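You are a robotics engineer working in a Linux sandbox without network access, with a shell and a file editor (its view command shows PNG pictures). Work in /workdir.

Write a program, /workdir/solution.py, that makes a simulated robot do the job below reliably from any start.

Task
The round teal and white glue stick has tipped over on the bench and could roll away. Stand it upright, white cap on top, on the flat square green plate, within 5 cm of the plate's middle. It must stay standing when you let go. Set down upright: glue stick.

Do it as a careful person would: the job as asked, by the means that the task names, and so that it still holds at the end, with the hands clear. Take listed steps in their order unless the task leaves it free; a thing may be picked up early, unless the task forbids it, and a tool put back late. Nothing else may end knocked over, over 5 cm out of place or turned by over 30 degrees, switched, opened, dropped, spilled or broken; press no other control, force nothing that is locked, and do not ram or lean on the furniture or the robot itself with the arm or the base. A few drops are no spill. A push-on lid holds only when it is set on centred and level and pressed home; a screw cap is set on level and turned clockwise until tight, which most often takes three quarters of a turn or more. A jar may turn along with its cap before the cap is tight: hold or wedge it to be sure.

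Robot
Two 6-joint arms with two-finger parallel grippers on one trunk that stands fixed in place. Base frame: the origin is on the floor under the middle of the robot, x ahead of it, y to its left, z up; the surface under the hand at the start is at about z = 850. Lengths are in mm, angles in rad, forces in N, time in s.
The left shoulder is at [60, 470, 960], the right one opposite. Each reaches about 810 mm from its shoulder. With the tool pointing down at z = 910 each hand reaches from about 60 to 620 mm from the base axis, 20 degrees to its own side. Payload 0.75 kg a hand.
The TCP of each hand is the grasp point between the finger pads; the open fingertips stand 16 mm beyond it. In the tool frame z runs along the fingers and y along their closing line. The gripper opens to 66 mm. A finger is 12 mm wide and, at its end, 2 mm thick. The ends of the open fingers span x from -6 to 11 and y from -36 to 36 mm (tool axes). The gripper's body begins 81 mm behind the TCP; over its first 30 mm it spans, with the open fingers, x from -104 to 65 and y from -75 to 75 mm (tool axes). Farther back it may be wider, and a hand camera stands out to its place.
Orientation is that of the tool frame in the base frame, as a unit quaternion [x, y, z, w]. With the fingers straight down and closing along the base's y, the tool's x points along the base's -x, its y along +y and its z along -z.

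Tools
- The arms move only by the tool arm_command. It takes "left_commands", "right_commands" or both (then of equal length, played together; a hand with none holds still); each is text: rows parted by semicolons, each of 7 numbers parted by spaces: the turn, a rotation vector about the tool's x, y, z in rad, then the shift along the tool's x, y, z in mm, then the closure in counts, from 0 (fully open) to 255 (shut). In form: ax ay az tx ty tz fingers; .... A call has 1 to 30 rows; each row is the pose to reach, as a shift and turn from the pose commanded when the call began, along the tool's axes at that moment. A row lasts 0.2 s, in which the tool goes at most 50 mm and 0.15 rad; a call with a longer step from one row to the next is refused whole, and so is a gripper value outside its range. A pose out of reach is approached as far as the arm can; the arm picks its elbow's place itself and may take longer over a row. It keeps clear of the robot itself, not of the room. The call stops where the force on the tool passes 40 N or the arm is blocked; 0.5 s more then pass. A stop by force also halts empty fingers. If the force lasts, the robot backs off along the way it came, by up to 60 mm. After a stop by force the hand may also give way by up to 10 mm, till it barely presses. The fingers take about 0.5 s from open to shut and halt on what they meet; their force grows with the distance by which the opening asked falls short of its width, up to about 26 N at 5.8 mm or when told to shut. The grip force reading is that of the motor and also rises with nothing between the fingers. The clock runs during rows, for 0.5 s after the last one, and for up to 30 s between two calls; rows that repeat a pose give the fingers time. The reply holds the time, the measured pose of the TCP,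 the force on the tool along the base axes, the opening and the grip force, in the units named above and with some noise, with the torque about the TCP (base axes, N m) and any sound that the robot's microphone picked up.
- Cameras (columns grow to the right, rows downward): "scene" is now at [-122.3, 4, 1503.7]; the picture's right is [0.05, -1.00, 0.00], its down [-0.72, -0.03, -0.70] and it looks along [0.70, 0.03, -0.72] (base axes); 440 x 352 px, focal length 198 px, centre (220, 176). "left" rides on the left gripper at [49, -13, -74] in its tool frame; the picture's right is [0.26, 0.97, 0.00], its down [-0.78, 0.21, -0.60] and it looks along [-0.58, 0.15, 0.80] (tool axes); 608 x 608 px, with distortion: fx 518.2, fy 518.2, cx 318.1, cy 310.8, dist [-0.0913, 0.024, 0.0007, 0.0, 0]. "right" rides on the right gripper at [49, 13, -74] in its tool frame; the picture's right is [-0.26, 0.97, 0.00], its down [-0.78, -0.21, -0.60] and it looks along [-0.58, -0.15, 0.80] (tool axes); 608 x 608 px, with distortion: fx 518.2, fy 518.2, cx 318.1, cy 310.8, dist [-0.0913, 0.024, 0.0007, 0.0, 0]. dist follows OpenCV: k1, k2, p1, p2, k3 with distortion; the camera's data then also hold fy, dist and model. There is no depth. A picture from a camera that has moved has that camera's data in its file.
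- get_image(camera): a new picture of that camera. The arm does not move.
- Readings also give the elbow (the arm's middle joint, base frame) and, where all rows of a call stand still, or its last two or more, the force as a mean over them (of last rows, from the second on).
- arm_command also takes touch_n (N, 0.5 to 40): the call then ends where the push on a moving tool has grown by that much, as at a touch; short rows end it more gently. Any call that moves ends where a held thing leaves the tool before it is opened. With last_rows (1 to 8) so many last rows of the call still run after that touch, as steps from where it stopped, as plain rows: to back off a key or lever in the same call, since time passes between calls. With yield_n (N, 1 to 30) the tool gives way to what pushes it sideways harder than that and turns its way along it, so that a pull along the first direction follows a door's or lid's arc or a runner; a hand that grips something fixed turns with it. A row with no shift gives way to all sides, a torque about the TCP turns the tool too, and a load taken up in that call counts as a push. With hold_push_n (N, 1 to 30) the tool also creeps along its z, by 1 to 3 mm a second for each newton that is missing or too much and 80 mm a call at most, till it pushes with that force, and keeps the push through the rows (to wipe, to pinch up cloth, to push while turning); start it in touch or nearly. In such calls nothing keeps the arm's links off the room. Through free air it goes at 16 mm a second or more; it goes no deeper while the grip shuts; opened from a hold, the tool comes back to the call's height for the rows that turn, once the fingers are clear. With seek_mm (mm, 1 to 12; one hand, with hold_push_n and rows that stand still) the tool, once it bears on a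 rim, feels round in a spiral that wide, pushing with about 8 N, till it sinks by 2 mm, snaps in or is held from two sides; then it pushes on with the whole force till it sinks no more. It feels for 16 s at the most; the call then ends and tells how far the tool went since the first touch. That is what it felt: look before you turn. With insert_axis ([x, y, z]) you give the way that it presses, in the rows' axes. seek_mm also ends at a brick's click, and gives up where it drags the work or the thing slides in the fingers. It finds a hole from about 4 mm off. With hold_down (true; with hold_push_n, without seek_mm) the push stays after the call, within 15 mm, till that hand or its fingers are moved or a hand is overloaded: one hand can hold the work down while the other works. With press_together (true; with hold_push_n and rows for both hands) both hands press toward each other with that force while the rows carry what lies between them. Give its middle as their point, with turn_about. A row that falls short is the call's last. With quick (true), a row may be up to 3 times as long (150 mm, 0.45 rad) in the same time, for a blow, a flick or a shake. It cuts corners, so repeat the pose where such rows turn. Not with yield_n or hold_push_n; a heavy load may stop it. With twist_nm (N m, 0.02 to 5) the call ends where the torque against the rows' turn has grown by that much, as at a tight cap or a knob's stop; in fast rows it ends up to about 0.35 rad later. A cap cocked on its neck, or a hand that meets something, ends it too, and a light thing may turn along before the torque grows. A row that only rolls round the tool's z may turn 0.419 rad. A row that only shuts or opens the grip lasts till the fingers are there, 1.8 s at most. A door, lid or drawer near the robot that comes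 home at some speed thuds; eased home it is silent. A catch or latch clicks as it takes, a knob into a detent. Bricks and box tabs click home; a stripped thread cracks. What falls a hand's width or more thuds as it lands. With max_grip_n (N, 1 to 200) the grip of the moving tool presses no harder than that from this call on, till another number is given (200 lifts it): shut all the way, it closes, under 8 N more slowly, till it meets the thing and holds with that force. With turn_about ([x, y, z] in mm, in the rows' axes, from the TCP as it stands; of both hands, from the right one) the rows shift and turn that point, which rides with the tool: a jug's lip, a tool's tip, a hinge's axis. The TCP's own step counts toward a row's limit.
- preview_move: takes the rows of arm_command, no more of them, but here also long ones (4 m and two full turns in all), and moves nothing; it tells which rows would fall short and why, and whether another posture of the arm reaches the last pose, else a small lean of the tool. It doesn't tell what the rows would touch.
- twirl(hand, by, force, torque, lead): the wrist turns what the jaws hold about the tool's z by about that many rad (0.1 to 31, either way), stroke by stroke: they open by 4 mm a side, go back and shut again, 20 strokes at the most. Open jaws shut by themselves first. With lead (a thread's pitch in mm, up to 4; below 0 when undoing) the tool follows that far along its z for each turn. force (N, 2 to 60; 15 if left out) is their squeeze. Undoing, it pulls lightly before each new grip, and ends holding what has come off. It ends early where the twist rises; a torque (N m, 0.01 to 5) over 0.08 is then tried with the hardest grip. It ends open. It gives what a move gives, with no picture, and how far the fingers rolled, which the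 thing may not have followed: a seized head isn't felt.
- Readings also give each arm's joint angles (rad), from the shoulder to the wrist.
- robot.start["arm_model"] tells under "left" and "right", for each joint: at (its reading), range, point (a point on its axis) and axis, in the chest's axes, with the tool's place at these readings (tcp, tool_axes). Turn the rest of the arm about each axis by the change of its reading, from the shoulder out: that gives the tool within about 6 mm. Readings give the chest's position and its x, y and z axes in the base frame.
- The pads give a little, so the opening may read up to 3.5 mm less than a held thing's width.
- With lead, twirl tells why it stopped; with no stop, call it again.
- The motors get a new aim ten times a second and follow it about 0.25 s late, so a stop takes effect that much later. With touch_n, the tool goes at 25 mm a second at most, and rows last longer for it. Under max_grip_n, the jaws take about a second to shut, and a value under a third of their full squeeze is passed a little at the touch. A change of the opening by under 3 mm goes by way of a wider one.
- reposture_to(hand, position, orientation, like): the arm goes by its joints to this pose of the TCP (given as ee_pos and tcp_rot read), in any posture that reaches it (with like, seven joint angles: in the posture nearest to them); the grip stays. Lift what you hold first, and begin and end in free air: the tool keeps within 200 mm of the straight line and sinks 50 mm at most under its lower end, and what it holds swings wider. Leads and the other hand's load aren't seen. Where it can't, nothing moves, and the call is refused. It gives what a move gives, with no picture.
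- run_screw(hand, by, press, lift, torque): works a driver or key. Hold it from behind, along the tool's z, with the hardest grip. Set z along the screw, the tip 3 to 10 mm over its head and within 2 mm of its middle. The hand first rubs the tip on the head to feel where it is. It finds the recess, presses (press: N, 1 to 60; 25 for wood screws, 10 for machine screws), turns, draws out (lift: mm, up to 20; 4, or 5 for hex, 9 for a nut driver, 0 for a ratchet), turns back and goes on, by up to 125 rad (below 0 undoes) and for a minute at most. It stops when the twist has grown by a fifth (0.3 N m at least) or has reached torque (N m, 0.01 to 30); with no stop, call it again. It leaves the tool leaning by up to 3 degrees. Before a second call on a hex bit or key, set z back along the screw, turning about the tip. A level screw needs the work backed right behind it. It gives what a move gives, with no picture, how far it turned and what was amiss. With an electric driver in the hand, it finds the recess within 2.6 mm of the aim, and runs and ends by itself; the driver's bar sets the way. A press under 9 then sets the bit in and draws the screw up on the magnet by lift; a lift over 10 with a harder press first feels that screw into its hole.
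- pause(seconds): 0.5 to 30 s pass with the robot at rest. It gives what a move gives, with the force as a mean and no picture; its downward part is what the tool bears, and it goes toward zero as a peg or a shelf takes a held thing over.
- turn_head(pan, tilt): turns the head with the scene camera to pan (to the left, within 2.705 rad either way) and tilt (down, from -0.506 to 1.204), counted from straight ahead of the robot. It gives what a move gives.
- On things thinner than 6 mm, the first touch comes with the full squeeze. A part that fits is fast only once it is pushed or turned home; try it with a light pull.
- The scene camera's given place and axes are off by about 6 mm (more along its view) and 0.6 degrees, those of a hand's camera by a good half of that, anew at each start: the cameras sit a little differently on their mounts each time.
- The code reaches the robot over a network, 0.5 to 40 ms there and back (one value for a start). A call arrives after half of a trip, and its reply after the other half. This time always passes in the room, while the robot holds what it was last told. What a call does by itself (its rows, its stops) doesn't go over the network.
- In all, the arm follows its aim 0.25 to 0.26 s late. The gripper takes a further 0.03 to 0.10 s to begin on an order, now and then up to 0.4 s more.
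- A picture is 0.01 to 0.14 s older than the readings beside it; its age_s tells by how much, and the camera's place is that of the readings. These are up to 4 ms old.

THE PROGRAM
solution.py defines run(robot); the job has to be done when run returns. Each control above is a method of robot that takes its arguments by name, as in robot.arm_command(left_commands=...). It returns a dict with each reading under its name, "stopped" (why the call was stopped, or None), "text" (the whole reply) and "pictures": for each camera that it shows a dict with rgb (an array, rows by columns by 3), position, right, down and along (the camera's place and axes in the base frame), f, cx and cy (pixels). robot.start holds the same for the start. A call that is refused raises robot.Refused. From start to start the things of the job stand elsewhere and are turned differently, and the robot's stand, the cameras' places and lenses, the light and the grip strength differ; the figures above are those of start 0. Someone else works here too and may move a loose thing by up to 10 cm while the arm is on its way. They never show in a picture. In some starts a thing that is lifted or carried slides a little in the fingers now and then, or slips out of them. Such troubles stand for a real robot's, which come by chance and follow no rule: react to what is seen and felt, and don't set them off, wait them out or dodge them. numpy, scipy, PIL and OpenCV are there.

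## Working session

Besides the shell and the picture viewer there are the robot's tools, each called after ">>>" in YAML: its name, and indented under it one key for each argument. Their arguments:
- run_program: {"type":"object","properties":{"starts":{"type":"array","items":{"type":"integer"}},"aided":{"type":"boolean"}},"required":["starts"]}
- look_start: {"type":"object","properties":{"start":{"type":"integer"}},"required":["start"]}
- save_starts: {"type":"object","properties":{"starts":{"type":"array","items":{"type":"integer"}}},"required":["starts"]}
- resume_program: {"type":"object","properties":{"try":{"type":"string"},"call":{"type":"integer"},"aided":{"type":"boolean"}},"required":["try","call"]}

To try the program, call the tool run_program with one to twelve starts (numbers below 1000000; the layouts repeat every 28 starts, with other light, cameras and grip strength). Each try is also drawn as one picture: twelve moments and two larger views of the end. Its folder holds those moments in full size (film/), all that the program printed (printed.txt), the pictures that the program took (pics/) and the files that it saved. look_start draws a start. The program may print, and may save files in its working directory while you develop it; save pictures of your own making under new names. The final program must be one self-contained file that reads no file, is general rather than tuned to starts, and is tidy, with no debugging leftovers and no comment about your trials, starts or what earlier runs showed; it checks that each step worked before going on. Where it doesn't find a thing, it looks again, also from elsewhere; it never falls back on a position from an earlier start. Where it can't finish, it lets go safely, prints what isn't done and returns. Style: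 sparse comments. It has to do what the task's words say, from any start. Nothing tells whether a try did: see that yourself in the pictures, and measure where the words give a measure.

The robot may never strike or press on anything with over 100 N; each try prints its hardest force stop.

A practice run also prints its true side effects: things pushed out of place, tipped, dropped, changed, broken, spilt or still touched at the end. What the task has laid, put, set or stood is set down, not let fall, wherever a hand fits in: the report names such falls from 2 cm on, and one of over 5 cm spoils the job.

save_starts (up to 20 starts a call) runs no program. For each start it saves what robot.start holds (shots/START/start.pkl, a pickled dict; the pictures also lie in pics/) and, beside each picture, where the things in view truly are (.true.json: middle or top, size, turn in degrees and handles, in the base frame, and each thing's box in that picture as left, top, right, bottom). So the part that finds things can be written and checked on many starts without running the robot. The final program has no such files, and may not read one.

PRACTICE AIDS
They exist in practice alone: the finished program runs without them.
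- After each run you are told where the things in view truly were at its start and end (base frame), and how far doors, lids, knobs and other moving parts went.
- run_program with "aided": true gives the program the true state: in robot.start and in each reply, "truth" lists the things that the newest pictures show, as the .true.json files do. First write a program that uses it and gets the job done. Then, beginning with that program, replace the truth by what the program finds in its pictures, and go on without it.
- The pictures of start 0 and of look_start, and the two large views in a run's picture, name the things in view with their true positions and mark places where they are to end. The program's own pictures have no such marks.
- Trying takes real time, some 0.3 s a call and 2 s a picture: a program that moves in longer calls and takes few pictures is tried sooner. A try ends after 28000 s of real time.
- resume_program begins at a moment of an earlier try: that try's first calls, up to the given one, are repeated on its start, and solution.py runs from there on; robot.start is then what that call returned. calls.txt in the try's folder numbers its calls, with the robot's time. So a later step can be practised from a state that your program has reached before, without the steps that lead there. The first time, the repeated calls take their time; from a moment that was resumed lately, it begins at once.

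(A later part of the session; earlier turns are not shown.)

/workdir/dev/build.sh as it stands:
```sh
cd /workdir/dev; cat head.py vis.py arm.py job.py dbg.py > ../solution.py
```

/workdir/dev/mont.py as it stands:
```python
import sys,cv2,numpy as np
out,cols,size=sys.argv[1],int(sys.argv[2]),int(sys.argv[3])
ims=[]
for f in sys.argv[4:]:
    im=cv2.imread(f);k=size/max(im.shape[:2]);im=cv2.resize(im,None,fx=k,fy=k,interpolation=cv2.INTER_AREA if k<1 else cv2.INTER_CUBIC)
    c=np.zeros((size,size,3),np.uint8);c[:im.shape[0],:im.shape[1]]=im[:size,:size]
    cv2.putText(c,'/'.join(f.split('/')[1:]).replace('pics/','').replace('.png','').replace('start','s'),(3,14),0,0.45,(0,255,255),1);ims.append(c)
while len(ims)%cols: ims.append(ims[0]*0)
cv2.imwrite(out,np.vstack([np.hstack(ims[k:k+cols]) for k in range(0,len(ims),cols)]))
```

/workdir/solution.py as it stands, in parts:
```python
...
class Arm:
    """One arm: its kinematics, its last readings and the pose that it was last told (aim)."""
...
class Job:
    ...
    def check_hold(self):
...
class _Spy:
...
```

```bash
cd /workdir; for s in 26 27 25; do grep -v "^   t" runs/009_start$s/log.txt | cut -c1-190; echo; done; grep "^   t" runs/009_start26/log.txt | cut -c1-130 | sed -n '3,22p'
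```

```text
survey [ 382.5 -172.4  852. ] [(array([477.4, 279.5, 862.5]), array([-0.5,  0.9,  0. ]), np.float64(0.92)), (array([477.1, 281.6, 862.5]), array([-0.5,  0.9,  0. ]), np.float64(0.91))]
SEEN top [475.1 269.7 867.6] [-0.46  0.89  0.  ] y 11.7 z 181.3 s -14.7 lean 23.7 sc 0.92 true [[474.0, 270.0, 863.0], [454.0, 301.0, 863.0], 90]
GRASP left [-0.9  0.  -0.4] [ 0.  0. -1.]
SEEN hover [474.6 269.9 865.7] [-0.46  0.89  0.01] y 4.4 z 80.5 s 21.9 lean 24.9 sc 0.86 true [[474.0, 270.0, 863.0], [454.0, 301.0, 863.0], 90]
SEEN by12 [475.2 268.4 868.1] [-0.46  0.89  0.01] y 0.2 z 36.9 s 41.5 lean 24.7 sc 0.77 true [[474.0, 270.0, 863.0], [454.0, 301.0, 863.0], 90]
TOUCH 2 4.1 23.6/6.3 21.0/6.6 18.3/5.5 15.6/5.6 13.3/5.3 11.1/6.2 8.1/6.0 6.1/5.9 3.5/6.1 0.9/6.3 0.2/10.4 0.0/15.9
SEEN by12 [475.4 268.2 868.2] [-0.46  0.89  0.  ] y 0.2 z -2.4 s 54.0 lean 25.1 sc 0.65 true [[474.0, 270.0, 863.0], [454.0, 301.0, 863.0], 90]
SEEN held [469.1 269.3 898.3] [-0.46  0.89  0.03] y 0.8 z -2.4 s 54.7 lean 24.8 sc 0.49 true [[468.0, 271.0, 892.0], [448.0, 302.0, 893.0], 88]
PLACE [ 380.9 -176.9  852. ] [0. 0. 1.] [ 0.7 -0.7  0. ] plate [ 382.5 -172.4  852. ] [-1.6 -4.5  0. ]
SEEN held [ 385.4 -177.3  945.6] [ 0.01 -0.04  1.  ] y 0.5 z 1.8 s 54.1 lean 23.4 sc 0.84 true [[376.0, -191.0, 950.0], [379.0, -189.0, 987.0], 5]
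SEEN held [ 381.8 -176.2  932.4] [ 0.   -0.02  1.  ] y 0.8 z 1.6 s 53.7 lean 23.4 sc 0.79 true [[372.0, -190.0, 936.0], [374.0, -187.0, 972.0], 5]
TOUCH 4 10.2 30.1/3.2 28.2/3.3 27.0/3.2 25.5/4.1 23.1/4.0 20.8/5.3 17.9/4.4 13.3/3.7 11.0/4.1 9.8/3.9 5.9/4.5 3.8/5.6 4.2/4.6 1.0/4.2 -0.2/4.9 -0.2/6.6 -0.2/6.8 0.0/8.1 0.0/10.4
foot [ 380.8 -177.7  851.1] target [ 380.9 -176.9  852. ]
SEEN by15 [ 377.  -182.1  898.1] [-0.07 -0.06  1.  ] y -4.2 z 70.4 s 22.7 lean 25.1 sc 0.95 true [[366.0, -194.0, 898.0], [366.0, -194.0, 935.0], 0]
survey [ 382.5 -172.3  852. ] [(array([ 391.2, -188.7,  862.5]), array([ 0.9, -0.4,  0. ]), np.float64(0.86)), (array([ 388.9, -189.3,  862.5]), array([ 0.9, -0.4,  0. ]), np.float64(0.86))]
upright [-10.3 -11.4   0. ] 0.8547154114246367

survey [ 435.4 -102.7  852. ] [(array([523.4, 325. , 862.5]), array([-0.5,  0.9,  0. ]), np.float64(0.91)), (array([522.7, 324.9, 862.5]), array([-0.5,  0.9,  0. ]), np.float64(0.91))]
SEEN top [519.  319.5 859.7] [-0.54  0.84  0.02] y 1.7 z 191.9 s -24.2 lean 24.9 sc 0.94 true [[524.0, 320.0, 863.0], [504.0, 351.0, 863.0], 90]
GRASP left [-0.9  0.  -0.4] [ 0.  0. -1.]
SEEN hover [525.3 321.1 859.3] [-0.55  0.83  0.03] y -1.6 z 79.1 s 28.7 lean 24.6 sc 0.94 true [[524.0, 320.0, 863.0], [504.0, 351.0, 863.0], 90]
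SEEN by12 [527.9 321.4 860.1] [-0.55  0.83  0.03] y -3.0 z 38.2 s 40.0 lean 24.7 sc 0.76 true [[524.0, 320.0, 863.0], [504.0, 351.0, 863.0], 90]
TOUCH 2 5.0 14.7/6.2 12.4/5.5 10.0/6.0 7.9/5.9 4.8/6.5 2.0/5.6 0.0/8.1 0.1/10.1 0.0/14.6
SEEN by12 [530.1 321.2 860.7] [-0.55  0.83  0.02] y -2.5 z 5.1 s 51.8 lean 25.4 sc 0.69 true [[524.0, 320.0, 863.0], [504.0, 351.0, 863.0], 90]
SEEN held [527.3 322.5 890. ] [-0.55  0.83  0.06] y -4.7 z 4.3 s 52.3 lean 25.4 sc 0.63 true [[522.0, 321.0, 892.0], [501.0, 352.0, 894.0], 88]
PLACE [ 438.1 -103.5  852. ] [0. 0. 1.] [ 0.8 -0.6  0. ] plate [ 435.4 -102.7  852. ] [ 2.7 -0.8 -0. ]
SEEN held [ 439.2 -101.2  948.2] [ 0.   -0.02  1.  ] y -5.3 z 3.4 s 53.4 lean 25.2 sc 0.76 true [[419.0, -115.0, 958.0], [419.0, -115.0, 995.0], 1]
SEEN held [ 438.9 -102.8  939.5] [-0.01 -0.    1.  ] y -5.2 z 3.3 s 53.7 lean 25.2 sc 0.79 true [[418.0, -116.0, 948.0], [418.0, -116.0, 985.0], 1]
TOUCH 4 9.3 30.1/4.4 27.8/4.6 24.5/4.0 20.2/4.4 18.2/3.8 16.2/4.9 12.6/3.7 11.2/4.5 8.1/4.1 6.6/3.7 2.4/4.3 0.7/5.1 -0.2/3.3 -0.1/6.1 -0.2/8.0 0.0/9.0
foot [ 435.9 -104.1  846. ] target [ 438.1 -103.5  852. ]
SEEN by15 [ 438.2 -101.9  895.3] [-0.02 -0.    1.  ] y -5.1 z 71.3 s 25.8 lean 27.7 sc 0.91 true [[413.0, -117.0, 898.0], [413.0, -117.0, 935.0], 0]
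survey [ 434.3 -102.9  852. ] [(array([ 409.7, -118.4,  901. ]), array([0., 0., 1.]), np.float64(0.8)), (array([ 430.6, -123.5,  862.5]), array([ 1. , -0.3,  0. ]), np.float64(0.76))]
upright [-24.5 -15.5   0. ] 0.7994845118820667

survey [ 465.1 -120.1  852. ] [(array([531.5, 281.1, 862.5]), array([-0.5,  0.9,  0. ]), np.float64(0.9)), (array([532.7, 283.8, 862.5]), array([-0.5,  0.9,  0. ]), np.float64(0.9))]
SEEN top [530.6 288.2 851. ] [-0.5   0.87  0.05] y -1.7 z 202.3 s -35.2 lean 26.2 sc 0.92 true [[524.0, 270.0, 863.0], [504.0, 301.0, 863.0], 90]
GRASP left [-0.9  0.  -0.4] [ 0.  0. -1.]
SEEN hover [520.2 278.1 850.1] [-0.47  0.88  0.06] y 17.1 z 81.1 s 27.2 lean 24.9 sc 0.80 true [[524.0, 270.0, 863.0], [504.0, 301.0, 863.0], 90]
SEEN by12 [517.8 272.9 851.8] [-0.46  0.88  0.05] y 7.1 z 35.5 s 46.5 lean 24.6 sc 0.69 true [[524.0, 270.0, 863.0], [504.0, 301.0, 863.0], 90]
TOUCH 2 4.5 10.1/6.8 7.8/6.9 4.5/6.7 2.1/7.5 0.5/8.5 0.2/12.5 0.0/16.3
SEEN by12 [515.5 271.1 849.2] [-0.45  0.89  0.1 ] y 2.6 z 14.9 s 48.8 lean 27.8 sc 0.68 true [[524.0, 270.0, 863.0], [504.0, 301.0, 863.0], 90]
SEEN held [511.7 272.1 875.1] [-0.44  0.89  0.06] y 0.0 z 10.4 s 52.7 lean 23.4 sc 0.41 true [[518.0, 272.0, 885.0], [499.0, 303.0, 884.0], 89]
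PLACE [ 456.6 -124.   852. ] [0. 0. 1.] [ 0.8 -0.6  0. ] plate [ 465.1 -120.1  852. ] [-8.6 -3.9 -0. ]
SEEN held [ 457.5 -120.3  949.1] [ 0.01 -0.02  1.  ] y -0.6 z 9.6 s 53.7 lean 23.1 sc 0.75 true [[469.0, -101.0, 940.0], [473.0, -99.0, 977.0], 6]
SEEN held [ 455.4 -125.2  940.4] [-0. -0.  1.] y -0.7 z 9.5 s 53.9 lean 23.0 sc 0.72 true [[468.0, -106.0, 933.0], [472.0, -103.0, 969.0], 6]
TOUCH 4 9.5 16.0/3.9 11.7/4.6 8.8/5.0 8.1/4.0 6.5/4.4 4.0/3.9 1.6/5.0 0.5/5.6 0.4/6.1 0.3/7.5 0.1/9.6 0.0/9.1
foot [ 457.6 -125.1  859.7] target [ 456.6 -124.   852. ]
SEEN by15 [ 449.4 -134.5  905.2] [-0.09 -0.07  0.99] y -11.5 z 74.9 s 20.9 lean 26.8 sc 0.84 true [[468.0, -109.0, 898.0], [467.0, -109.0, 935.0], 0]
survey [ 464.4 -120.6  852. ] [(array([470. , -99.1, 901. ]), array([0., 0., 1.]), np.float64(0.67)), (array([ 490.1, -103.1,  862.5]), array([ 0.9, -0.4,  0. ]), np.float64(0.66))]
upright [ 5.7 21.4  0. ] 0.666830493611594

   t 10.5 l [ 475.7  283.3 1033.8] err [-1.7  3.8 -3.7] [ 1.5  0.1 -0.3] F [-11.3   5.2  -3.5] w 66.2 q [0.3  0.12 1.57 0.3  1.16 
   t 12.6 l [473.7 279.2 938.8] err [2.  2.7 1.6] [ 0.9 -0.5  0. ] F [ 1.5 -1.2  4.5] w 66.2 q [0.31 0.2  1.79 0.38 0.87 2.15]  []
   t 14.6 l [470.7 277.6 901.7] err [1.6 3.7 1.1] [ 1.  -0.5 -0. ] F [3.  0.2 6.3] w 51.9 q [0.31 0.25 1.85 0.43 0.78 2.09]  []
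   t 15.9 l [471.4 275.  889.5] err [1.3 3.5 1.8] [ 1.1 -0.5 -0.2] F [2.8 0.3 6.3] w 51.9 q [0.31 0.28 1.86 0.45 0.74 2.07]  []
   t 16.7 l [472.3 274.5 886.9] err [2.2 3.  1.7] [ 1.  -0.6 -0.1] F [2.6 0.5 6.6] w 51.9 q [0.31 0.28 1.86 0.45 0.73 2.06]  []
   t 17.4 l [471.8 274.6 884.2] err [1.7 3.1 1.5] [ 1.  -0.6 -0.1] F [ 2.9 -1.   5.5] w 51.9 q [0.31 0.29 1.87 0.46 0.72 2.06]  []
   t 18.2 l [472.3 274.4 881.5] err [2.2 2.9 1.3] [ 1.1 -0.5 -0.1] F [1.6 0.2 5.6] w 51.9 q [0.31 0.29 1.87 0.46 0.72 2.06]  []
   t 18.9 l [471.7 274.5 879.2] err [1.6 3.  1.5] [ 1.  -0.6 -0.1] F [ 1.8 -0.6  5.3] w 51.9 q [0.31 0.3  1.87 0.47 0.71 2.05]  []
   t 19.6 l [471.9 274.4 877. ] err [1.8 2.9 1.8] [ 1.  -0.7 -0.3] F [ 2.9 -0.3  6.2] w 51.9 q [0.31 0.3  1.87 0.47 0.7  2.04]  []
   t 20.4 l [472.1 274.3 874. ] err [2.  2.8 1.3] [ 1.  -0.7 -0.3] F [ 2.5 -0.1  6. ] w 51.9 q [0.32 0.31 1.88 0.47 0.7  2.04]  []
   t 21.1 l [472.5 274.1 872. ] err [2.4 2.6 1.8] [ 1.  -0.7 -0.3] F [ 3.4 -0.4  5.9] w 51.9 q [0.32 0.31 1.88 0.48 0.69 2.03]  []
   t 21.9 l [471.7 274.3 869.4] err [1.6 2.8 1.7] [ 1.  -0.6 -0.1] F [ 3.4 -0.5  6.1] w 51.9 q [0.32 0.31 1.88 0.48 0.68 2.03]  []
   t 22.6 l [472.  274.2 866.8] err [1.9 2.7 1.6] [ 1.  -0.6 -0.1] F [ 2.6 -1.   6.3] w 51.9 q [0.32 0.32 1.89 0.49 0.68 2.02]  []
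   t 23.4 l [472.5 274.1 866.1] err [2.4 2.6 3.4] [ 1.  -0.7 -0.1] F [ 0.4  1.  10.4] w 51.7 q [0.32 0.32 1.89 0.49 0.67 2.02]  []
   t 24.1 l [472.8 274.2 865.9] err [2.7 2.7 5.7] [ 0.8 -0.9  0. ] F [ 0.4  2.5 15.9] w 51.3 q [0.31 0.32 1.89 0.49 0.67 2.01]  []
   t 24.8 l [472.7 274.2 866. ] err [2.6 2.7 1.7] [ 0.8 -0.9  0. ] F [-3.6  2.5  8.1] w 51.4 q [0.31 0.32 1.89 0.49 0.67 2.01]  []
   t 25.6 l [472.6 274.1 866. ] err [2.5 2.6 0.7] [ 0.7 -0.8  0.1] F [-2.3  0.6  6. ] w 51.8 q [0.31 0.32 1.89 0.49 0.67 2.02]  []
   t 27.8 l [473.1 275.5 866. ] err [3.  4.  0.7] [ 0.9 -0.8  0.4] F [-2.2  1.8  3.4] w 23.2 q [0.31 0.32 1.89 0.49 0.67 2.02]  []
   t 29.1 l [466.4 276.1 896.3] err [ -3.7   4.6 -19. ] [1.5 1.7 0.1] F [ -1.    0.4 -10.3] w 23.2 q [0.31 0.27 1.84 0.42 0.8  2.1
   t 35.4 l [ 384.  -176.9  954. ] err [  2.1   2.1 -11.7] [ 1.2 -0.2  0.4] F [ 1.3 -3.3  3.4] w 23.5 q [ 1.22  0.86  0.94 -1.06  
```

>>> run_program:
  starts: [101,102,103,104,105,106,107,108,109,110,111,112]

```text
start 101: the program ran to its end; ended at 122 s after 77 calls; force stops 0; side effects: glue was dropped, not set down; picture: runs/010_start101/film.png
truly, at the start (base frame, mm): glue stick middle [524.0, 220.0, 863.0], turned 33.0 degrees; smooth build plate middle [470.0, -126.0, 851.0], turned -88.0 degrees; funnel middle [377.0, 138.0, 912.0], turned -89.0 degrees
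truly, at the end (base frame, mm): glue stick middle [731.0, -94.0, 863.0], turned -89.0 degrees; smooth build plate middle [470.0, -126.0, 851.0], turned -88.0 degrees; funnel middle [377.0, 138.0, 912.0], turned -89.0 degrees; resin gear middle [645.0, 470.0, 867.0], turned -90.0 degrees; resin bracket middle [645.0, 290.0, 870.0], turned -114.0 degrees; microfibre cloth middle [702.0, -532.0, 853.0], its own corners [[582.0, -409.0, 853.0], [577.0, -643.0, 854.0], [814.0, -650.0, 853.0], [819.0, -416.0, 853.0]], 100% lying open; steel drip tray middle [685.0, 380.0, 860.0], turned -90.0 degrees
truly, parts that move: top drawer unit drawer slides from 0 (shut) to 375 (open) mm: 0 at the start, 0 to 0 on the way, 0 at the end; second drawer unit drawer slides from 0 (shut) to 375 (open) mm: 0 at the start, 0 to 0 on the way, 0 at the end
Setback: the left arm was stopped (stopped in row 24 (left hand): the held thing left the tool; the commanded pose is now the measured one)
Setback: the place is out of reach
Setback: the place is out of reach
Setback: the place is out of reach
Setback: the place is out of reach
Setback: the place is out of reach
Setback: the place is out of reach
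Setback: the place is out of reach
Not done: the glue stick was not seen standing in the middle of the green plate.

start 102: the program ran to its end; ended at 56 s after 48 calls; force stops 0; side effects: none; picture: runs/010_start102/film.png
truly, at the start (base frame, mm): glue stick middle [474.0, 220.0, 863.0], turned 33.0 degrees; smooth build plate middle [434.0, -168.0, 851.0], turned -71.0 degrees; funnel middle [327.0, 138.0, 912.0], turned -89.0 degrees; glue stick cap middle [454.0, 251.0, 863.0], turned 33.0 degrees; cured resin cover middle [580.0, 120.0, 858.0], turned -101.0 degrees; resin bracket middle [595.0, 290.0, 870.0], turned -114.0 degrees
truly, at the end (base frame, mm): glue stick middle [426.0, -170.0, 898.0], turned -50.0 degrees; smooth build plate middle [434.0, -168.0, 851.0], turned -71.0 degrees; resin gear middle [595.0, 470.0, 867.0], turned -90.0 degrees; glue stick cap middle [426.0, -170.0, 935.0], turned -50.0 degrees; funnel middle [327.0, 138.0, 912.0], turned -89.0 degrees; steel drip tray middle [635.0, 380.0, 860.0], turned -90.0 degrees; resin bracket middle [595.0, 290.0, 870.0], turned -114.0 degrees; microfibre cloth middle [652.0, -532.0, 853.0], its own corners [[532.0, -409.0, 853.0], [527.0, -643.0, 854.0], [764.0, -650.0, 853.0], [769.0, -416.0, 853.0]], 100% lying open; resin knob middle [675.0, 380.0, 871.0], turned -78.0 degrees
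truly, parts that move: top drawer unit drawer slides from 0 (shut) to 375 (open) mm: 0 at the start, 0 to 0 on the way, 0 at the end; second drawer unit drawer slides from 0 (shut) to 375 (open) mm: 0 at the start, 0 to 0 on the way, 0 at the end
Done: the glue stick stands in the middle of the green plate.

start 103: the program ran to its end; ended at 59 s after 53 calls; force stops 0; side effects: none; picture: runs/010_start103/film.png
truly, at the start (base frame, mm): glue stick middle [524.0, 220.0, 863.0], turned 33.0 degrees; smooth build plate middle [459.0, -193.0, 851.0], turned 160.0 degrees; funnel middle [377.0, 138.0, 912.0], turned -89.0 degrees; glue stick cap middle [504.0, 251.0, 863.0], turned 33.0 degrees; cured resin cover middle [630.0, 120.0, 858.0], turned -101.0 degrees
truly, at the end (base frame, mm): glue stick middle [452.0, -188.0, 898.0], turned -61.0 degrees; smooth build plate middle [459.0, -193.0, 851.0], turned 160.0 degrees; glue stick cap middle [452.0, -188.0, 935.0], turned -61.0 degrees; resin gear middle [645.0, 470.0, 867.0], turned -90.0 degrees; funnel middle [377.0, 138.0, 912.0], turned -89.0 degrees; resin bracket middle [645.0, 290.0, 870.0], turned -114.0 degrees; steel drip tray middle [685.0, 380.0, 860.0], turned -90.0 degrees; microfibre cloth middle [702.0, -532.0, 853.0], its own corners [[582.0, -409.0, 853.0], [577.0, -643.0, 854.0], [814.0, -650.0, 853.0], [819.0, -416.0, 853.0]], 100% lying open
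truly, parts that move: top drawer unit drawer slides from 0 (shut) to 375 (open) mm: 0 at the start, 0 to 0 on the way, 0 at the end; second drawer unit drawer slides from 0 (shut) to 375 (open) mm: 0 at the start, 0 to 0 on the way, 0 at the end
Done: the glue stick stands in the middle of the green plate.

start 104: the program ran to its end; ended at 56 s after 48 calls; force stops 0; side effects: none; picture: runs/010_start104/film.png
truly, at the start (base frame, mm): glue stick middle [524.0, 270.0, 863.0], turned 33.0 degrees; smooth build plate middle [432.0, -151.0, 851.0], turned 168.0 degrees; funnel middle [377.0, 188.0, 912.0], turned -89.0 degrees
truly, at the end (base frame, mm): glue stick middle [425.0, -145.0, 898.0], turned -50.0 degrees; smooth build plate middle [432.0, -151.0, 851.0], turned 168.0 degrees; funnel middle [377.0, 188.0, 912.0], turned -89.0 degrees; glue stick cap middle [425.0, -145.0, 935.0], turned -50.0 degrees; resin gear middle [645.0, 520.0, 867.0], turned -90.0 degrees; resin bracket middle [645.0, 340.0, 870.0], turned -114.0 degrees; steel drip tray middle [685.0, 430.0, 860.0], turned -90.0 degrees; microfibre cloth middle [702.0, -482.0, 853.0], its own corners [[582.0, -359.0, 853.0], [577.0, -593.0, 854.0], [814.0, -600.0, 853.0], [819.0, -366.0, 853.0]], 100% lying open
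truly, parts that move: top drawer unit drawer slides from 0 (shut) to 375 (open) mm: 0 at the start, 0 to 0 on the way, 0 at the end; second drawer unit drawer slides from 0 (shut) to 375 (open) mm: 0 at the start, 0 to 0 on the way, 0 at the end
Done: the glue stick stands in the middle of the green plate.

start 105: the program ran to its end; ended at 59 s after 52 calls; force stops 0; side effects: none; picture: runs/010_start105/film.png
truly, at the start (base frame, mm): glue stick middle [424.0, 270.0, 863.0], turned 33.0 degrees; smooth build plate middle [336.0, -146.0, 851.0], turned -177.0 degrees; funnel middle [277.0, 188.0, 912.0], turned -89.0 degrees; glue stick cap middle [404.0, 301.0, 863.0], turned 33.0 degrees; cured resin cover middle [530.0, 170.0, 858.0], turned -101.0 degrees; resin bracket middle [545.0, 340.0, 870.0], turned -114.0 degrees
truly, at the end (base frame, mm): glue stick middle [333.0, -151.0, 898.0], turned -59.0 degrees; smooth build plate middle [336.0, -146.0, 851.0], turned -177.0 degrees; resin gear middle [545.0, 520.0, 867.0], turned -90.0 degrees; resin bracket middle [545.0, 340.0, 870.0], turned -114.0 degrees; steel drip tray middle [585.0, 430.0, 860.0], turned -90.0 degrees; funnel middle [277.0, 188.0, 912.0], turned -89.0 degrees; glue stick cap middle [333.0, -151.0, 936.0], turned -61.0 degrees; microfibre cloth middle [602.0, -482.0, 853.0], its own corners [[482.0, -359.0, 853.0], [477.0, -593.0, 854.0], [714.0, -600.0, 853.0], [719.0, -366.0, 853.0]], 100% lying open; resin knob middle [625.0, 430.0, 871.0], turned -78.0 degrees; worn build platform middle [570.0, -730.0, 895.0], turned -90.0 degrees; blow gun middle [670.0, 705.0, 863.0], turned -90.0 degrees; cured resin cover middle [530.0, 170.0, 858.0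], turned -101.0 degrees; blow gun trigger middle [651.0, 684.0, 862.0], turned to -0.0 degrees (shut 0.0, open 12.0)
truly, parts that move: blow gun trigger turns from 0 (shut) to 12 (open) degrees: -0 at the start, -0 to -0 on the way, -0 at the end; top drawer unit drawer slides from 0 (shut) to 375 (open) mm: 0 at the start, 0 to 0 on the way, 0 at the end
Done: the glue stick stands in the middle of the green plate.

start 106: the program ran to its end; ended at 59 s after 52 calls; force stops 0; side effects: none; picture: runs/010_start106/film.png
truly, at the start (base frame, mm): glue stick middle [424.0, 320.0, 863.0], turned 33.0 degrees; smooth build plate middle [384.0, -101.0, 851.0], turned 70.0 degrees; funnel middle [277.0, 238.0, 912.0], turned -89.0 degrees; glue stick cap middle [404.0, 351.0, 863.0], turned 33.0 degrees; cured resin cover middle [530.0, 220.0, 858.0], turned -101.0 degrees; resin bracket middle [545.0, 390.0, 870.0], turned -114.0 degrees; sanding block middle [670.0, 200.0, 865.0], turned -90.0 degrees; steel drip tray middle [585.0, 480.0, 860.0], turned -90.0 degrees; resin knob middle [625.0, 480.0, 871.0], turned -78.0 degrees; scrap tub middle [650.0, -180.0, 880.0], turned -90.0 degrees
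truly, at the end (base frame, mm): glue stick middle [394.0, -99.0, 898.0], turned -51.0 degrees; smooth build plate middle [384.0, -101.0, 851.0], turned 70.0 degrees; funnel middle [277.0, 238.0, 912.0], turned -89.0 degrees; resin bracket middle [545.0, 390.0, 870.0], turned -114.0 degrees; resin gear middle [545.0, 570.0, 867.0], turned -90.0 degrees; steel drip tray middle [585.0, 480.0, 860.0], turned -90.0 degrees; microfibre cloth middle [602.0, -432.0, 853.0], its own corners [[482.0, -309.0, 853.0], [477.0, -543.0, 854.0], [714.0, -550.0, 853.0], [719.0, -316.0, 853.0]], 100% lying open; resin knob middle [625.0, 480.0, 871.0], turned -78.0 degrees; worn build platform middle [570.0, -680.0, 895.0], turned -90.0 degrees; cured resin cover middle [530.0, 220.0, 858.0], turned -101.0 degrees; glue stick cap middle [394.0, -99.0, 935.0], turned -51.0 degrees
truly, parts that move: top drawer unit drawer slides from 0 (shut) to 375 (open) mm: 0 at the start, 0 to 0 on the way, 0 at the end
Done: the glue stick stands in the middle of the green plate.

start 107: the program ran to its end; ended at 57 s after 49 calls; force stops 0; side effects: none; picture: runs/010_start107/film.png
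truly, at the start (base frame, mm): glue stick middle [474.0, 270.0, 863.0], turned 33.0 degrees; smooth build plate middle [435.0, -128.0, 851.0], turned 165.0 degrees; funnel middle [327.0, 188.0, 912.0], turned -89.0 degrees; glue stick cap middle [454.0, 301.0, 863.0], turned 33.0 degrees; cured resin cover middle [580.0, 170.0, 858.0], turned -101.0 degrees; resin bracket middle [595.0, 340.0, 870.0], turned -114.0 degrees
truly, at the end (base frame, mm): glue stick middle [419.0, -128.0, 898.0], turned -53.0 degrees; smooth build plate middle [435.0, -128.0, 851.0], turned 165.0 degrees; funnel middle [327.0, 188.0, 912.0], turned -89.0 degrees; resin gear middle [595.0, 520.0, 867.0], turned -90.0 degrees; resin bracket middle [595.0, 340.0, 870.0], turned -114.0 degrees; glue stick cap middle [419.0, -128.0, 935.0], turned -53.0 degrees; steel drip tray middle [635.0, 430.0, 860.0], turned -90.0 degrees; microfibre cloth middle [652.0, -482.0, 853.0], its own corners [[532.0, -359.0, 853.0], [527.0, -593.0, 854.0], [764.0, -600.0, 853.0], [769.0, -366.0, 853.0]], 100% lying open; resin knob middle [675.0, 430.0, 871.0], turned -78.0 degrees; worn build platform middle [620.0, -730.0, 895.0], turned -90.0 degrees
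truly, parts that move: top drawer unit drawer slides from 0 (shut) to 375 (open) mm: 0 at the start, 0 to 0 on the way, 0 at the end; second drawer unit drawer slides from 0 (shut) to 375 (open) mm: 0 at the start, 0 to 0 on the way, 0 at the end
Done: the glue stick stands in the middle of the green plate.

start 108: the program ran to its end; ended at 58 s after 52 calls; force stops 0; side effects: none; picture: runs/010_start108/film.png
truly, at the start (base frame, mm): glue stick middle [474.0, 270.0, 863.0], turned 33.0 degrees; smooth build plate middle [399.0, -109.0, 851.0], turned -168.0 degrees; funnel middle [327.0, 188.0, 912.0], turned -89.0 degrees; glue stick cap middle [454.0, 301.0, 863.0], turned 33.0 degrees; cured resin cover middle [580.0, 170.0, 858.0], turned -101.0 degrees; resin bracket middle [595.0, 340.0, 870.0], turned -114.0 degrees
truly, at the end (base frame, mm): glue stick middle [403.0, -108.0, 898.0], turned -51.0 degrees; smooth build plate middle [399.0, -109.0, 851.0], turned -168.0 degrees; funnel middle [327.0, 188.0, 912.0], turned -89.0 degrees; resin gear middle [595.0, 520.0, 867.0], turned -90.0 degrees; resin bracket middle [595.0, 340.0, 870.0], turned -114.0 degrees; steel drip tray middle [635.0, 430.0, 860.0], turned -90.0 degrees; microfibre cloth middle [652.0, -482.0, 853.0], its own corners [[532.0, -359.0, 853.0], [527.0, -593.0, 854.0], [764.0, -600.0, 853.0], [769.0, -366.0, 853.0]], 100% lying open; glue stick cap middle [403.0, -108.0, 935.0], turned -51.0 degrees; resin knob middle [675.0, 430.0, 871.0], turned -78.0 degrees; worn build platform middle [620.0, -730.0, 895.0], turned -90.0 degrees
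truly, parts that move: top drawer unit drawer slides from 0 (shut) to 375 (open) mm: 0 at the start, 0 to 0 on the way, 0 at the end; second drawer unit drawer slides from 0 (shut) to 375 (open) mm: 0 at the start, 0 to 0 on the way, 0 at the end
Done: the glue stick stands in the middle of the green plate.

start 109: the program ran to its end; ended at 53 s after 46 calls; force stops 0; side effects: none; picture: runs/010_start109/film.png
truly, at the start (base frame, mm): glue stick middle [524.0, 270.0, 863.0], turned 33.0 degrees; smooth build plate middle [459.0, -131.0, 851.0], turned -72.0 degrees; funnel middle [377.0, 188.0, 912.0], turned -89.0 degrees
truly, at the end (base frame, mm): glue stick middle [481.0, -112.0, 898.0], turned -32.0 degrees; smooth build plate middle [459.0, -131.0, 851.0], turned -72.0 degrees; funnel middle [377.0, 188.0, 912.0], turned -89.0 degrees; resin gear middle [645.0, 520.0, 867.0], turned -90.0 degrees; resin bracket middle [645.0, 340.0, 870.0], turned -114.0 degrees; glue stick cap middle [481.0, -112.0, 936.0], turned -31.0 degrees; steel drip tray middle [685.0, 430.0, 860.0], turned -90.0 degrees; microfibre cloth middle [702.0, -482.0, 853.0], its own corners [[582.0, -359.0, 853.0], [577.0, -593.0, 854.0], [814.0, -600.0, 853.0], [819.0, -366.0, 853.0]], 100% lying open
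truly, parts that move: top drawer unit drawer slides from 0 (shut) to 375 (open) mm: 0 at the start, 0 to 0 on the way, 0 at the end; second drawer unit drawer slides from 0 (shut) to 375 (open) mm: 0 at the start, 0 to 0 on the way, 0 at the end
Done: the glue stick stands in the middle of the green plate.

start 110: the program ran to its end; ended at 59 s after 52 calls; force stops 0; side effects: none; picture: runs/010_start110/film.png
truly, at the start (base frame, mm): glue stick middle [474.0, 270.0, 863.0], turned 33.0 degrees; smooth build plate middle [375.0, -182.0, 851.0], turned 5.0 degrees; resin gear middle [595.0, 520.0, 867.0], turned -90.0 degrees; funnel middle [327.0, 188.0, 912.0], turned -89.0 degrees; blow gun trigger middle [701.0, 684.0, 862.0], turned to -0.0 degrees (shut 0.0, open 12.0); blow gun middle [720.0, 705.0, 863.0], turned -90.0 degrees; scrap tub middle [700.0, -230.0, 880.0], turned -90.0 degrees
truly, at the end (base frame, mm): glue stick middle [351.0, -187.0, 898.0], turned -57.0 degrees; smooth build plate middle [375.0, -182.0, 851.0], turned 5.0 degrees; glue stick cap middle [351.0, -187.0, 935.0], turned -57.0 degrees; funnel middle [327.0, 188.0, 912.0], turned -89.0 degrees; resin gear middle [595.0, 520.0, 867.0], turned -90.0 degrees; resin bracket middle [595.0, 340.0, 870.0], turned -114.0 degrees; steel drip tray middle [635.0, 430.0, 860.0], turned -90.0 degrees; microfibre cloth middle [652.0, -482.0, 853.0], its own corners [[532.0, -359.0, 853.0], [527.0, -593.0, 854.0], [764.0, -600.0, 853.0], [769.0, -366.0, 853.0]], 100% lying open; resin knob middle [675.0, 430.0, 871.0], turned -78.0 degrees; worn build platform middle [620.0, -730.0, 895.0], turned -90.0 degrees
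truly, parts that move: blow gun trigger turns from 0 (shut) to 12 (open) degrees: -0 at the start, -0 to -0 on the way, -0 at the end; top drawer unit drawer slides from 0 (shut) to 375 (open) mm: 0 at the start, 0 to 0 on the way, 0 at the end; second drawer unit drawer slides from 0 (shut) to 375 (open) mm: 0 at the start, 0 to 0 on the way, 0 at the end
Done: the glue stick stands in the middle of the green plate.

start 111: the program ran to its end; ended at 58 s after 52 calls; force stops 0; side effects: none; picture: runs/010_start111/film.png
truly, at the start (base frame, mm): glue stick middle [524.0, 320.0, 863.0], turned 33.0 degrees; smooth build plate middle [435.0, -101.0, 851.0], turned 102.0 degrees; funnel middle [377.0, 238.0, 912.0], turned -89.0 degrees
truly, at the end (base frame, mm): glue stick middle [403.0, -118.0, 898.0], turned -52.0 degrees; smooth build plate middle [435.0, -101.0, 851.0], turned 102.0 degrees; funnel middle [377.0, 238.0, 912.0], turned -89.0 degrees; glue stick cap middle [402.0, -118.0, 935.0], turned -52.0 degrees; resin bracket middle [645.0, 390.0, 870.0], turned -114.0 degrees; resin gear middle [645.0, 570.0, 867.0], turned -90.0 degrees; steel drip tray middle [685.0, 480.0, 860.0], turned -90.0 degrees; microfibre cloth middle [702.0, -432.0, 853.0], its own corners [[582.0, -309.0, 853.0], [577.0, -543.0, 854.0], [814.0, -550.0, 853.0], [819.0, -316.0, 853.0]], 100% lying open
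truly, parts that move: top drawer unit drawer slides from 0 (shut) to 375 (open) mm: 0 at the start, 0 to 0 on the way, 0 at the end; second drawer unit drawer slides from 0 (shut) to 375 (open) mm: 0 at the start, 0 to 0 on the way, 0 at the end
Done: the glue stick stands in the middle of the green plate.

start 112: the program ran to its end; ended at 56 s after 48 calls; force stops 0; side effects: none; picture: runs/010_start112/film.png
truly, at the start (base frame, mm): glue stick middle [474.0, 320.0, 863.0], turned 33.0 degrees; smooth build plate middle [435.0, -125.0, 851.0], turned -97.0 degrees; funnel middle [327.0, 238.0, 912.0], turned -89.0 degrees; glue stick cap middle [454.0, 351.0, 863.0], turned 33.0 degrees; cured resin cover middle [580.0, 220.0, 858.0], turned -101.0 degrees; resin bracket middle [595.0, 390.0, 870.0], turned -114.0 degrees; steel drip tray middle [635.0, 480.0, 860.0], turned -90.0 degrees; sanding block middle [720.0, 200.0, 865.0], turned -90.0 degrees
truly, at the end (base frame, mm): glue stick middle [412.0, -123.0, 898.0], turned -75.0 degrees; smooth build plate middle [435.0, -125.0, 851.0], turned -97.0 degrees; funnel middle [327.0, 238.0, 912.0], turned -89.0 degrees; resin bracket middle [595.0, 390.0, 870.0], turned -114.0 degrees; resin gear middle [595.0, 570.0, 867.0], turned -90.0 degrees; steel drip tray middle [635.0, 480.0, 860.0], turned -90.0 degrees; glue stick cap middle [412.0, -122.0, 935.0], turned -73.0 degrees; microfibre cloth middle [652.0, -432.0, 853.0], its own corners [[532.0, -309.0, 853.0], [527.0, -543.0, 854.0], [764.0, -550.0, 853.0], [769.0, -316.0, 853.0]], 100% lying open; resin knob middle [675.0, 480.0, 871.0], turned -78.0 degrees; worn build platform middle [620.0, -680.0,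 895.0], turned -90.0 degrees; cured resin cover middle [580.0, 220.0, 858.0], turned -101.0 degrees
truly, parts that move: top drawer unit drawer slides from 0 (shut) to 375 (open) mm: 0 at the start, 0 to 0 on the way, 0 at the end; second drawer unit drawer slides from 0 (shut) to 375 (open) mm: 0 at the start, 0 to 0 on the way, 0 at the end
Done: the glue stick stands in the middle of the green plate.
```

```bash
cd /workdir; cat runs/010_start101/log.txt | grep -v "w 5[0-9]\.[0-9] q" | cut -c1-210 | head -24; ls runs/010_start101/pics | grep png | tr '\n' ' '; cat runs/010_start101/printed.txt | tail -5; ls runs/010_start101/film; for d in runs/010_*; do echo $d $(grep "SEEN \(by12\|held\)" $d/log.txt | tail -n +2 | sed -E 's/.* z ([-0-9.]+) s ([-0-9.]+) lean ([-0-9.]+) sc ([0-9.]+).*/[z\1 s\2 l\3 sc\4]/; s/SEEN ([a-z]+) None.*/\1-None/'); done
```

```text
   t 2.2 l [ 335.6  469.5 1095.5] err [ 5.5 -0.6 -4.6] [ 0.5  0.8 -0.1] F [13.8  0.1  6. ] w 66.0 q [ 0.01 -0.26  1.73 -0.01  1.69  0.  ]  []
   t 4.9 r [ 332.7 -467.9 1097.1] err [ 2.6  2.  -3. ] [0.8 1.  0.3] F [13.9 -0.2  9.3] w 66.2 q [-0.   -0.27  1.73  0.01  1.7  -0.01]  []
survey [ 478.5 -111.8  852. ] [(array([533.1, 240. , 862.5]), array([-0.5,  0.9,  0. ]), np.float64(0.86)), (array([533.4, 238.4, 862.5]), array([-0.5,  0.9,  0. ]), np.float64(0.85))]
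   t 10.6 l [ 531.6  243.2 1032.7] err [-1.5  3.2 -4.8] [ 1.4  0.3 -0.1] F [-17.3   7.2  -6.7] w 66.0 q [0.35 0.35 1.24 0.27 1.24 2.39]  []
SEEN top [532.6 223.  854.3] [-0.51  0.86  0.01] y 9.8 z 195.5 s -13.8 lean 24.4 sc 0.93 true []
GRASP left [-0.9  0.  -0.4] [ 0.  0. -1.]
   t 12.7 l [531.2 233.  926.3] err [2.4 3.5 2.3] [ 0.8 -0.2  0.2] F [ 3.6 -1.3  6. ] w 66.0 q [0.38 0.42 1.49 0.3  0.91 2.33]  []
SEEN hover [528.3 218.1 854.9] [-0.5   0.87  0.02] y 11.2 z 78.3 s 26.3 lean 24.8 sc 0.95 true []
SEEN by12 [527.2 216.3 855.7] [-0.5   0.87  0.02] y 1.4 z 38.2 s 39.7 lean 24.7 sc 0.87 true []
TOUCH 2 4.7 11.1/6.3 8.5/6.3 5.5/5.8 2.3/6.8 0.4/7.6 0.3/8.8 0.1/12.1 0.0/16.2
SEEN by12 [526.3 215.3 856.1] [-0.49  0.87  0.02] y 1.6 z 9.6 s 50.4 lean 25.5 sc 0.80 true []
   t 25.3 l [525.  223.6 864.7] err [3.5 3.9 1.4] [ 0.7 -0.8  0.1] F [ 4.3 -0.7  7. ] w 23.4 q [0.39 0.5  1.58 0.38 0.74 2.24]  []
   t 26.7 l [517.8 224.3 888.3] err [ -3.7   4.6 -25. ] [1.8 2.2 0.1] F [-0.6  0.4 -9.3] w 23.4 q [0.4  0.47 1.54 0.33 0.87 2.31]  []
SEEN held [523.1 219.  879.5] [-0.51  0.86  0.05] y -2.1 z 9.2 s 50.3 lean 25.1 sc 0.71 true []
PLACE [ 474.5 -123.1  852. ] [0. 0. 1.] [ 0.8 -0.6  0. ] plate [ 478.5 -111.8  852. ] [ -4.  -11.3  -0. ]
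   t 32.3 l [507.7 -59.3 987.2] err [38.8 57.3 20.9] [-7.4 14.  15.2] F [ 13.  -20.2  -1.4] w 0.1 q [ 0.99  0.74  0.99 -0.76  0.63  1.2 ] stopped in row 24 (left hand): the held thing left the tool; the command
SETBACK the left arm was stopped (stopped in row 24 (left hand): the held thing left the tool; the commanded pose is now the measured one)
   t 34.3 l [508.2 -55.9 985.6] err [ 0.5  3.4 -1.6] [0.3 0.6 0.6] F [ 6.1 -7.8 -2.8] w 65.8 q [ 0.98  0.74  0.99 -0.74  0.65  1.19]  []
   t 36.0 l [ 473.5  -37.5 1012.3] err [ 2.9  3.1 -2.7] [0.  0.4 0.3] F [ 13.2 -20.2  -0.6] w 65.8 q [ 1.02  0.57  1.19 -0.81  0.64  1.28]  []
   t 40.4 l [ 331.6  475.3 1100.6] err [1.5 5.2 0.5] [-1.9 -0.1  0.5] F [12.5  0.   6.7] w 65.8 q [-0.04 -0.28  1.74  0.03  1.69 -0.04]  []
survey [ 476.7 -111.8  852. ] [(array([737.9, -78.4, 862.5]), array([1., 0., 0.]), np.float64(0.83)), (array([740.4, -76. , 862.5]), array([1., 0., 0.]), np.float64(0.83))]
   t 45.4 r [ 632.7 -139.4 1031. ] err [-1.6 -1.1 -6.5] [-0.2  1.3  0.3] F [-27.9 -11.4  -7.4] w 66.2 q [0.37 0.76 0.7  0.59 1.1  1.47]  []
SEEN top [734.6 -90.4 859.8] [ 1.    0.05 -0.03] y -180.7 z 101.1 s -176.1 lean -40.2 sc 0.95 true []
SETBACK the place is out of reach
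000_left.png 000_right.png 000_scene.png 005_scene.png 007_left.png 010_left.png 012_left.png 024_left.png 028_left.png 036_scene.png 038_right.png 045_scene.png 047_right.png 054_scene.png 056_right.png 063_scene.png 065_right.png 072_scene.png 074_right.png 081_scene.png 083_right.png 090_scene.png 092_right.png Setback: the place is out of reach
Setback: the place is out of reach
Setback: the place is out of reach
Setback: the place is out of reach
Not done: the glue stick was not seen standing in the middle of the green plate.
00_0s.png
01_13s.png
02_25s.png
03_41s.png
04_52s.png
05_64s.png
06_69s.png
07_81s.png
08_87s.png
09_99s.png
10_111s.png
11_122s.png
runs/010_start101 [z9.6 s50.4 l25.5 sc0.80] [z9.2 s50.3 l25.1 sc0.71]
runs/010_start102 [z11.4 s48.3 l25.2 sc0.70] [z11.8 s48.6 l24.5 sc0.53] [z10.6 s50.3 l24.5 sc0.87] [z10.7 s49.9 l24.5 sc0.81]
runs/010_start103 [z-1.3 s52.1 l25.2 sc0.88] [z-1.5 s51.4 l24.6 sc0.71] [z-1.7 s54.4 l25.1 sc0.83] [z-1.7 s54.0 l25.2 sc0.82]
runs/010_start104 [z10.8 s49.5 l25.2 sc0.69] [z10.9 s49.2 l24.9 sc0.57] [z11.3 s57.1 l26.0 sc0.83] [z11.2 s56.8 l26.0 sc0.83]
runs/010_start105 [z2.0 s51.9 l25.2 sc0.70] [z2.0 s51.7 l23.8 sc0.41] [z-0.6 s53.6 l23.1 sc0.77] [z-0.5 s53.2 l23.0 sc0.73]
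runs/010_start106 [z2.1 s52.4 l25.1 sc0.72] [z2.0 s53.1 l24.9 sc0.48] [z0.8 s54.6 l24.7 sc0.82] [z1.0 s54.3 l24.6 sc0.84]
runs/010_start107 [z11.6 s50.3 l25.3 sc0.88] [z10.7 s49.7 l25.0 sc0.71] [z9.9 s51.3 l24.9 sc0.74] [z10.1 s51.2 l25.0 sc0.74]
runs/010_start108 [z2.0 s52.6 l25.3 sc0.64] [z2.3 s52.9 l24.8 sc0.46] [z5.3 s55.2 l24.0 sc0.80] [z5.2 s55.5 l23.9 sc0.77]
runs/010_start109 [z12.8 s50.1 l24.9 sc0.71] [z11.5 s51.8 l23.7 sc0.56] [z8.8 s53.0 l23.0 sc0.83] [z9.0 s53.0 l23.0 sc0.82]
runs/010_start110 [z9.2 s50.1 l25.1 sc0.67] [z9.3 s50.3 l24.8 sc0.53] [z8.9 s51.4 l24.8 sc0.81] [z8.6 s51.6 l24.9 sc0.79]
runs/010_start111 [z5.1 s53.6 l25.5 sc0.79] [z4.6 s53.6 l25.0 sc0.66] [z8.6 s53.4 l25.3 sc0.75] [z8.4 s53.0 l25.3 sc0.75]
runs/010_start112 [z11.6 s51.0 l24.8 sc0.67] [z10.9 s50.0 l23.8 sc0.46] [z10.2 s51.5 l23.5 sc0.62] [z10.1 s51.5 l23.3 sc0.66]
```

View /workdir/runs/010_start101/film.png

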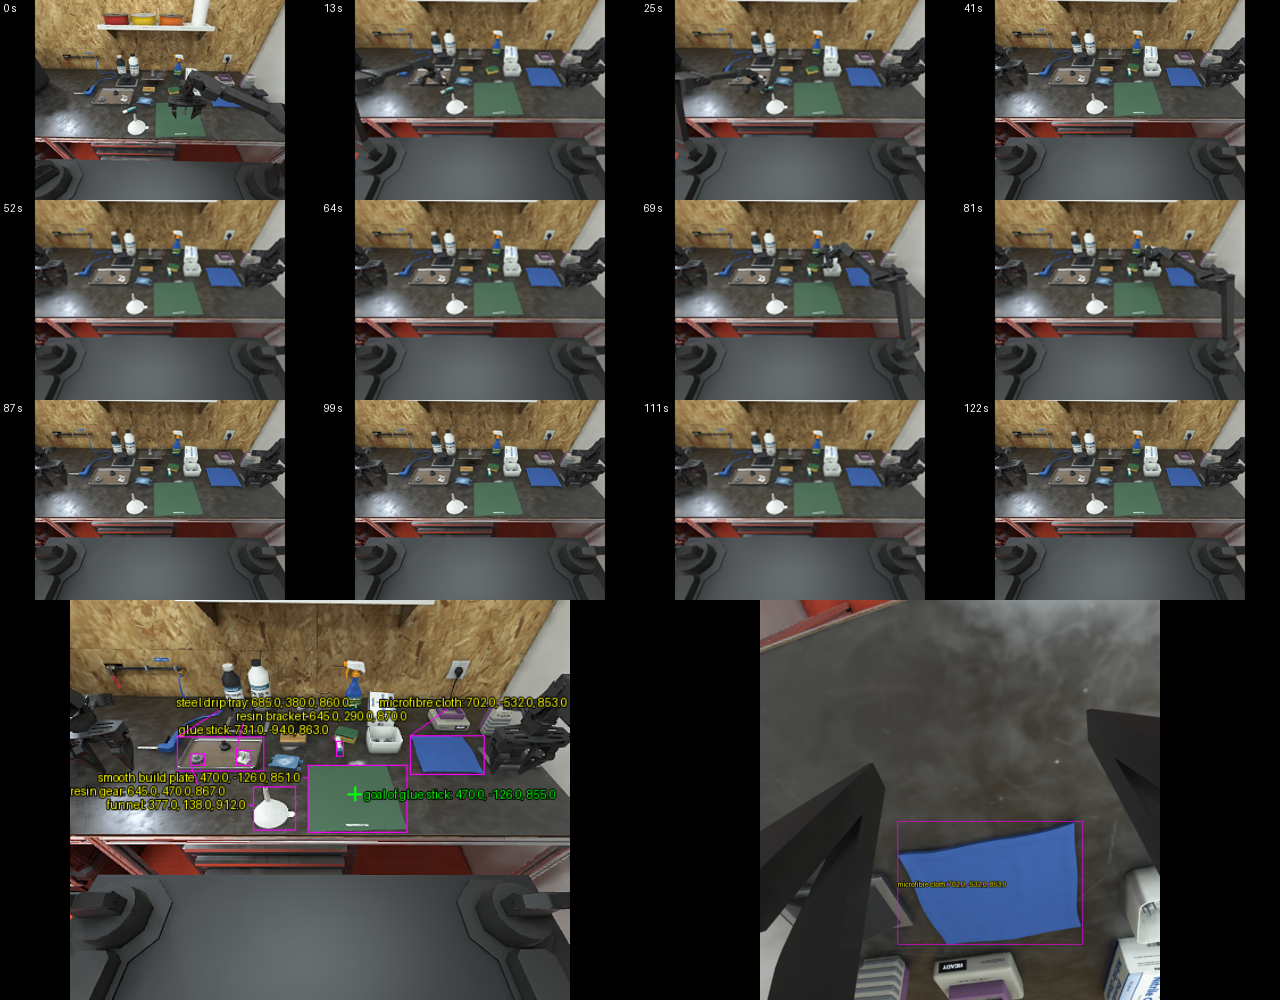

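```bash
cd /workdir; python3 dev/mont.py /tmp/a.png 2 560 runs/010_start101/pics/028_left.png runs/010_start101/pics/038_right.png; grep -n "" runs/010_start101/calls.txt | sed -n 24,34p
```

```text
24:24 26.7 s get_image
25:25 32.3 s arm_command
26:26 34.3 s arm_command
27:27 36.0 s arm_command
28:28 40.4 s arm_command
29:29 41.4 s turn_head
30:30 41.4 s get_image
31:31 45.4 s arm_command
32:32 45.4 s get_image
33:33 46.6 s arm_command
34:34 48.4 s arm_command
```

View /tmp/a.png

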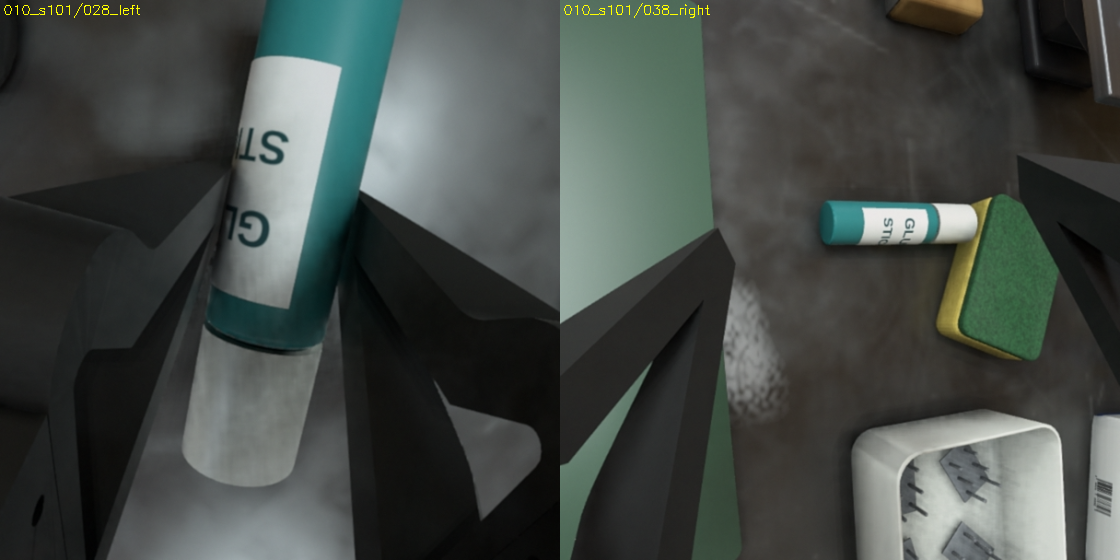

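```bash
cd /workdir/dev; cp ../solution.py old/solution_v2.py; cat > exp1.py <<'E'

_play = Arm.play
def _slow(self, poses, closures=None):
    if self.holding and len(poses) > 12:
        for k in range(0, len(poses), 3):
            _play(self, poses[k:k + 3])
            JOB.check_hold()
    else:
        _play(self, poses, closures)
Arm.play = _slow
def run(robot):
    global JOB
    JOB = Job(_Spy(robot)); JOB.ATTEMPTS = 2; JOB.run()
E
sh build.sh; cat exp1.py >> ../solution.py
```

```text
(no output)
```

>>> run_program:
  starts: [101]
  aided: true

```text
start 101: the program ran to its end; ended at 63 s after 67 calls; force stops 0; side effects: none; picture: runs/011_start101/film.png
truly, at the start (base frame, mm): glue stick middle [524.0, 220.0, 863.0], turned 33.0 degrees; smooth build plate middle [470.0, -126.0, 851.0], turned -88.0 degrees; funnel middle [377.0, 138.0, 912.0], turned -89.0 degrees
truly, at the end (base frame, mm): glue stick middle [478.0, -111.0, 898.0], turned -44.0 degrees; smooth build plate middle [470.0, -126.0, 851.0], turned -88.0 degrees; funnel middle [377.0, 138.0, 912.0], turned -89.0 degrees; resin gear middle [645.0, 470.0, 867.0], turned -90.0 degrees; glue stick cap middle [478.0, -111.0, 935.0], turned -44.0 degrees; resin bracket middle [645.0, 290.0, 870.0], turned -114.0 degrees; steel drip tray middle [685.0, 380.0, 860.0], turned -90.0 degrees
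truly, parts that move: top drawer unit drawer slides from 0 (shut) to 375 (open) mm: 0 at the start, 0 to 0 on the way, 0 at the end; second drawer unit drawer slides from 0 (shut) to 375 (open) mm: 0 at the start, 0 to 0 on the way, 0 at the end
Done: the glue stick stands in the middle of the green plate.
```

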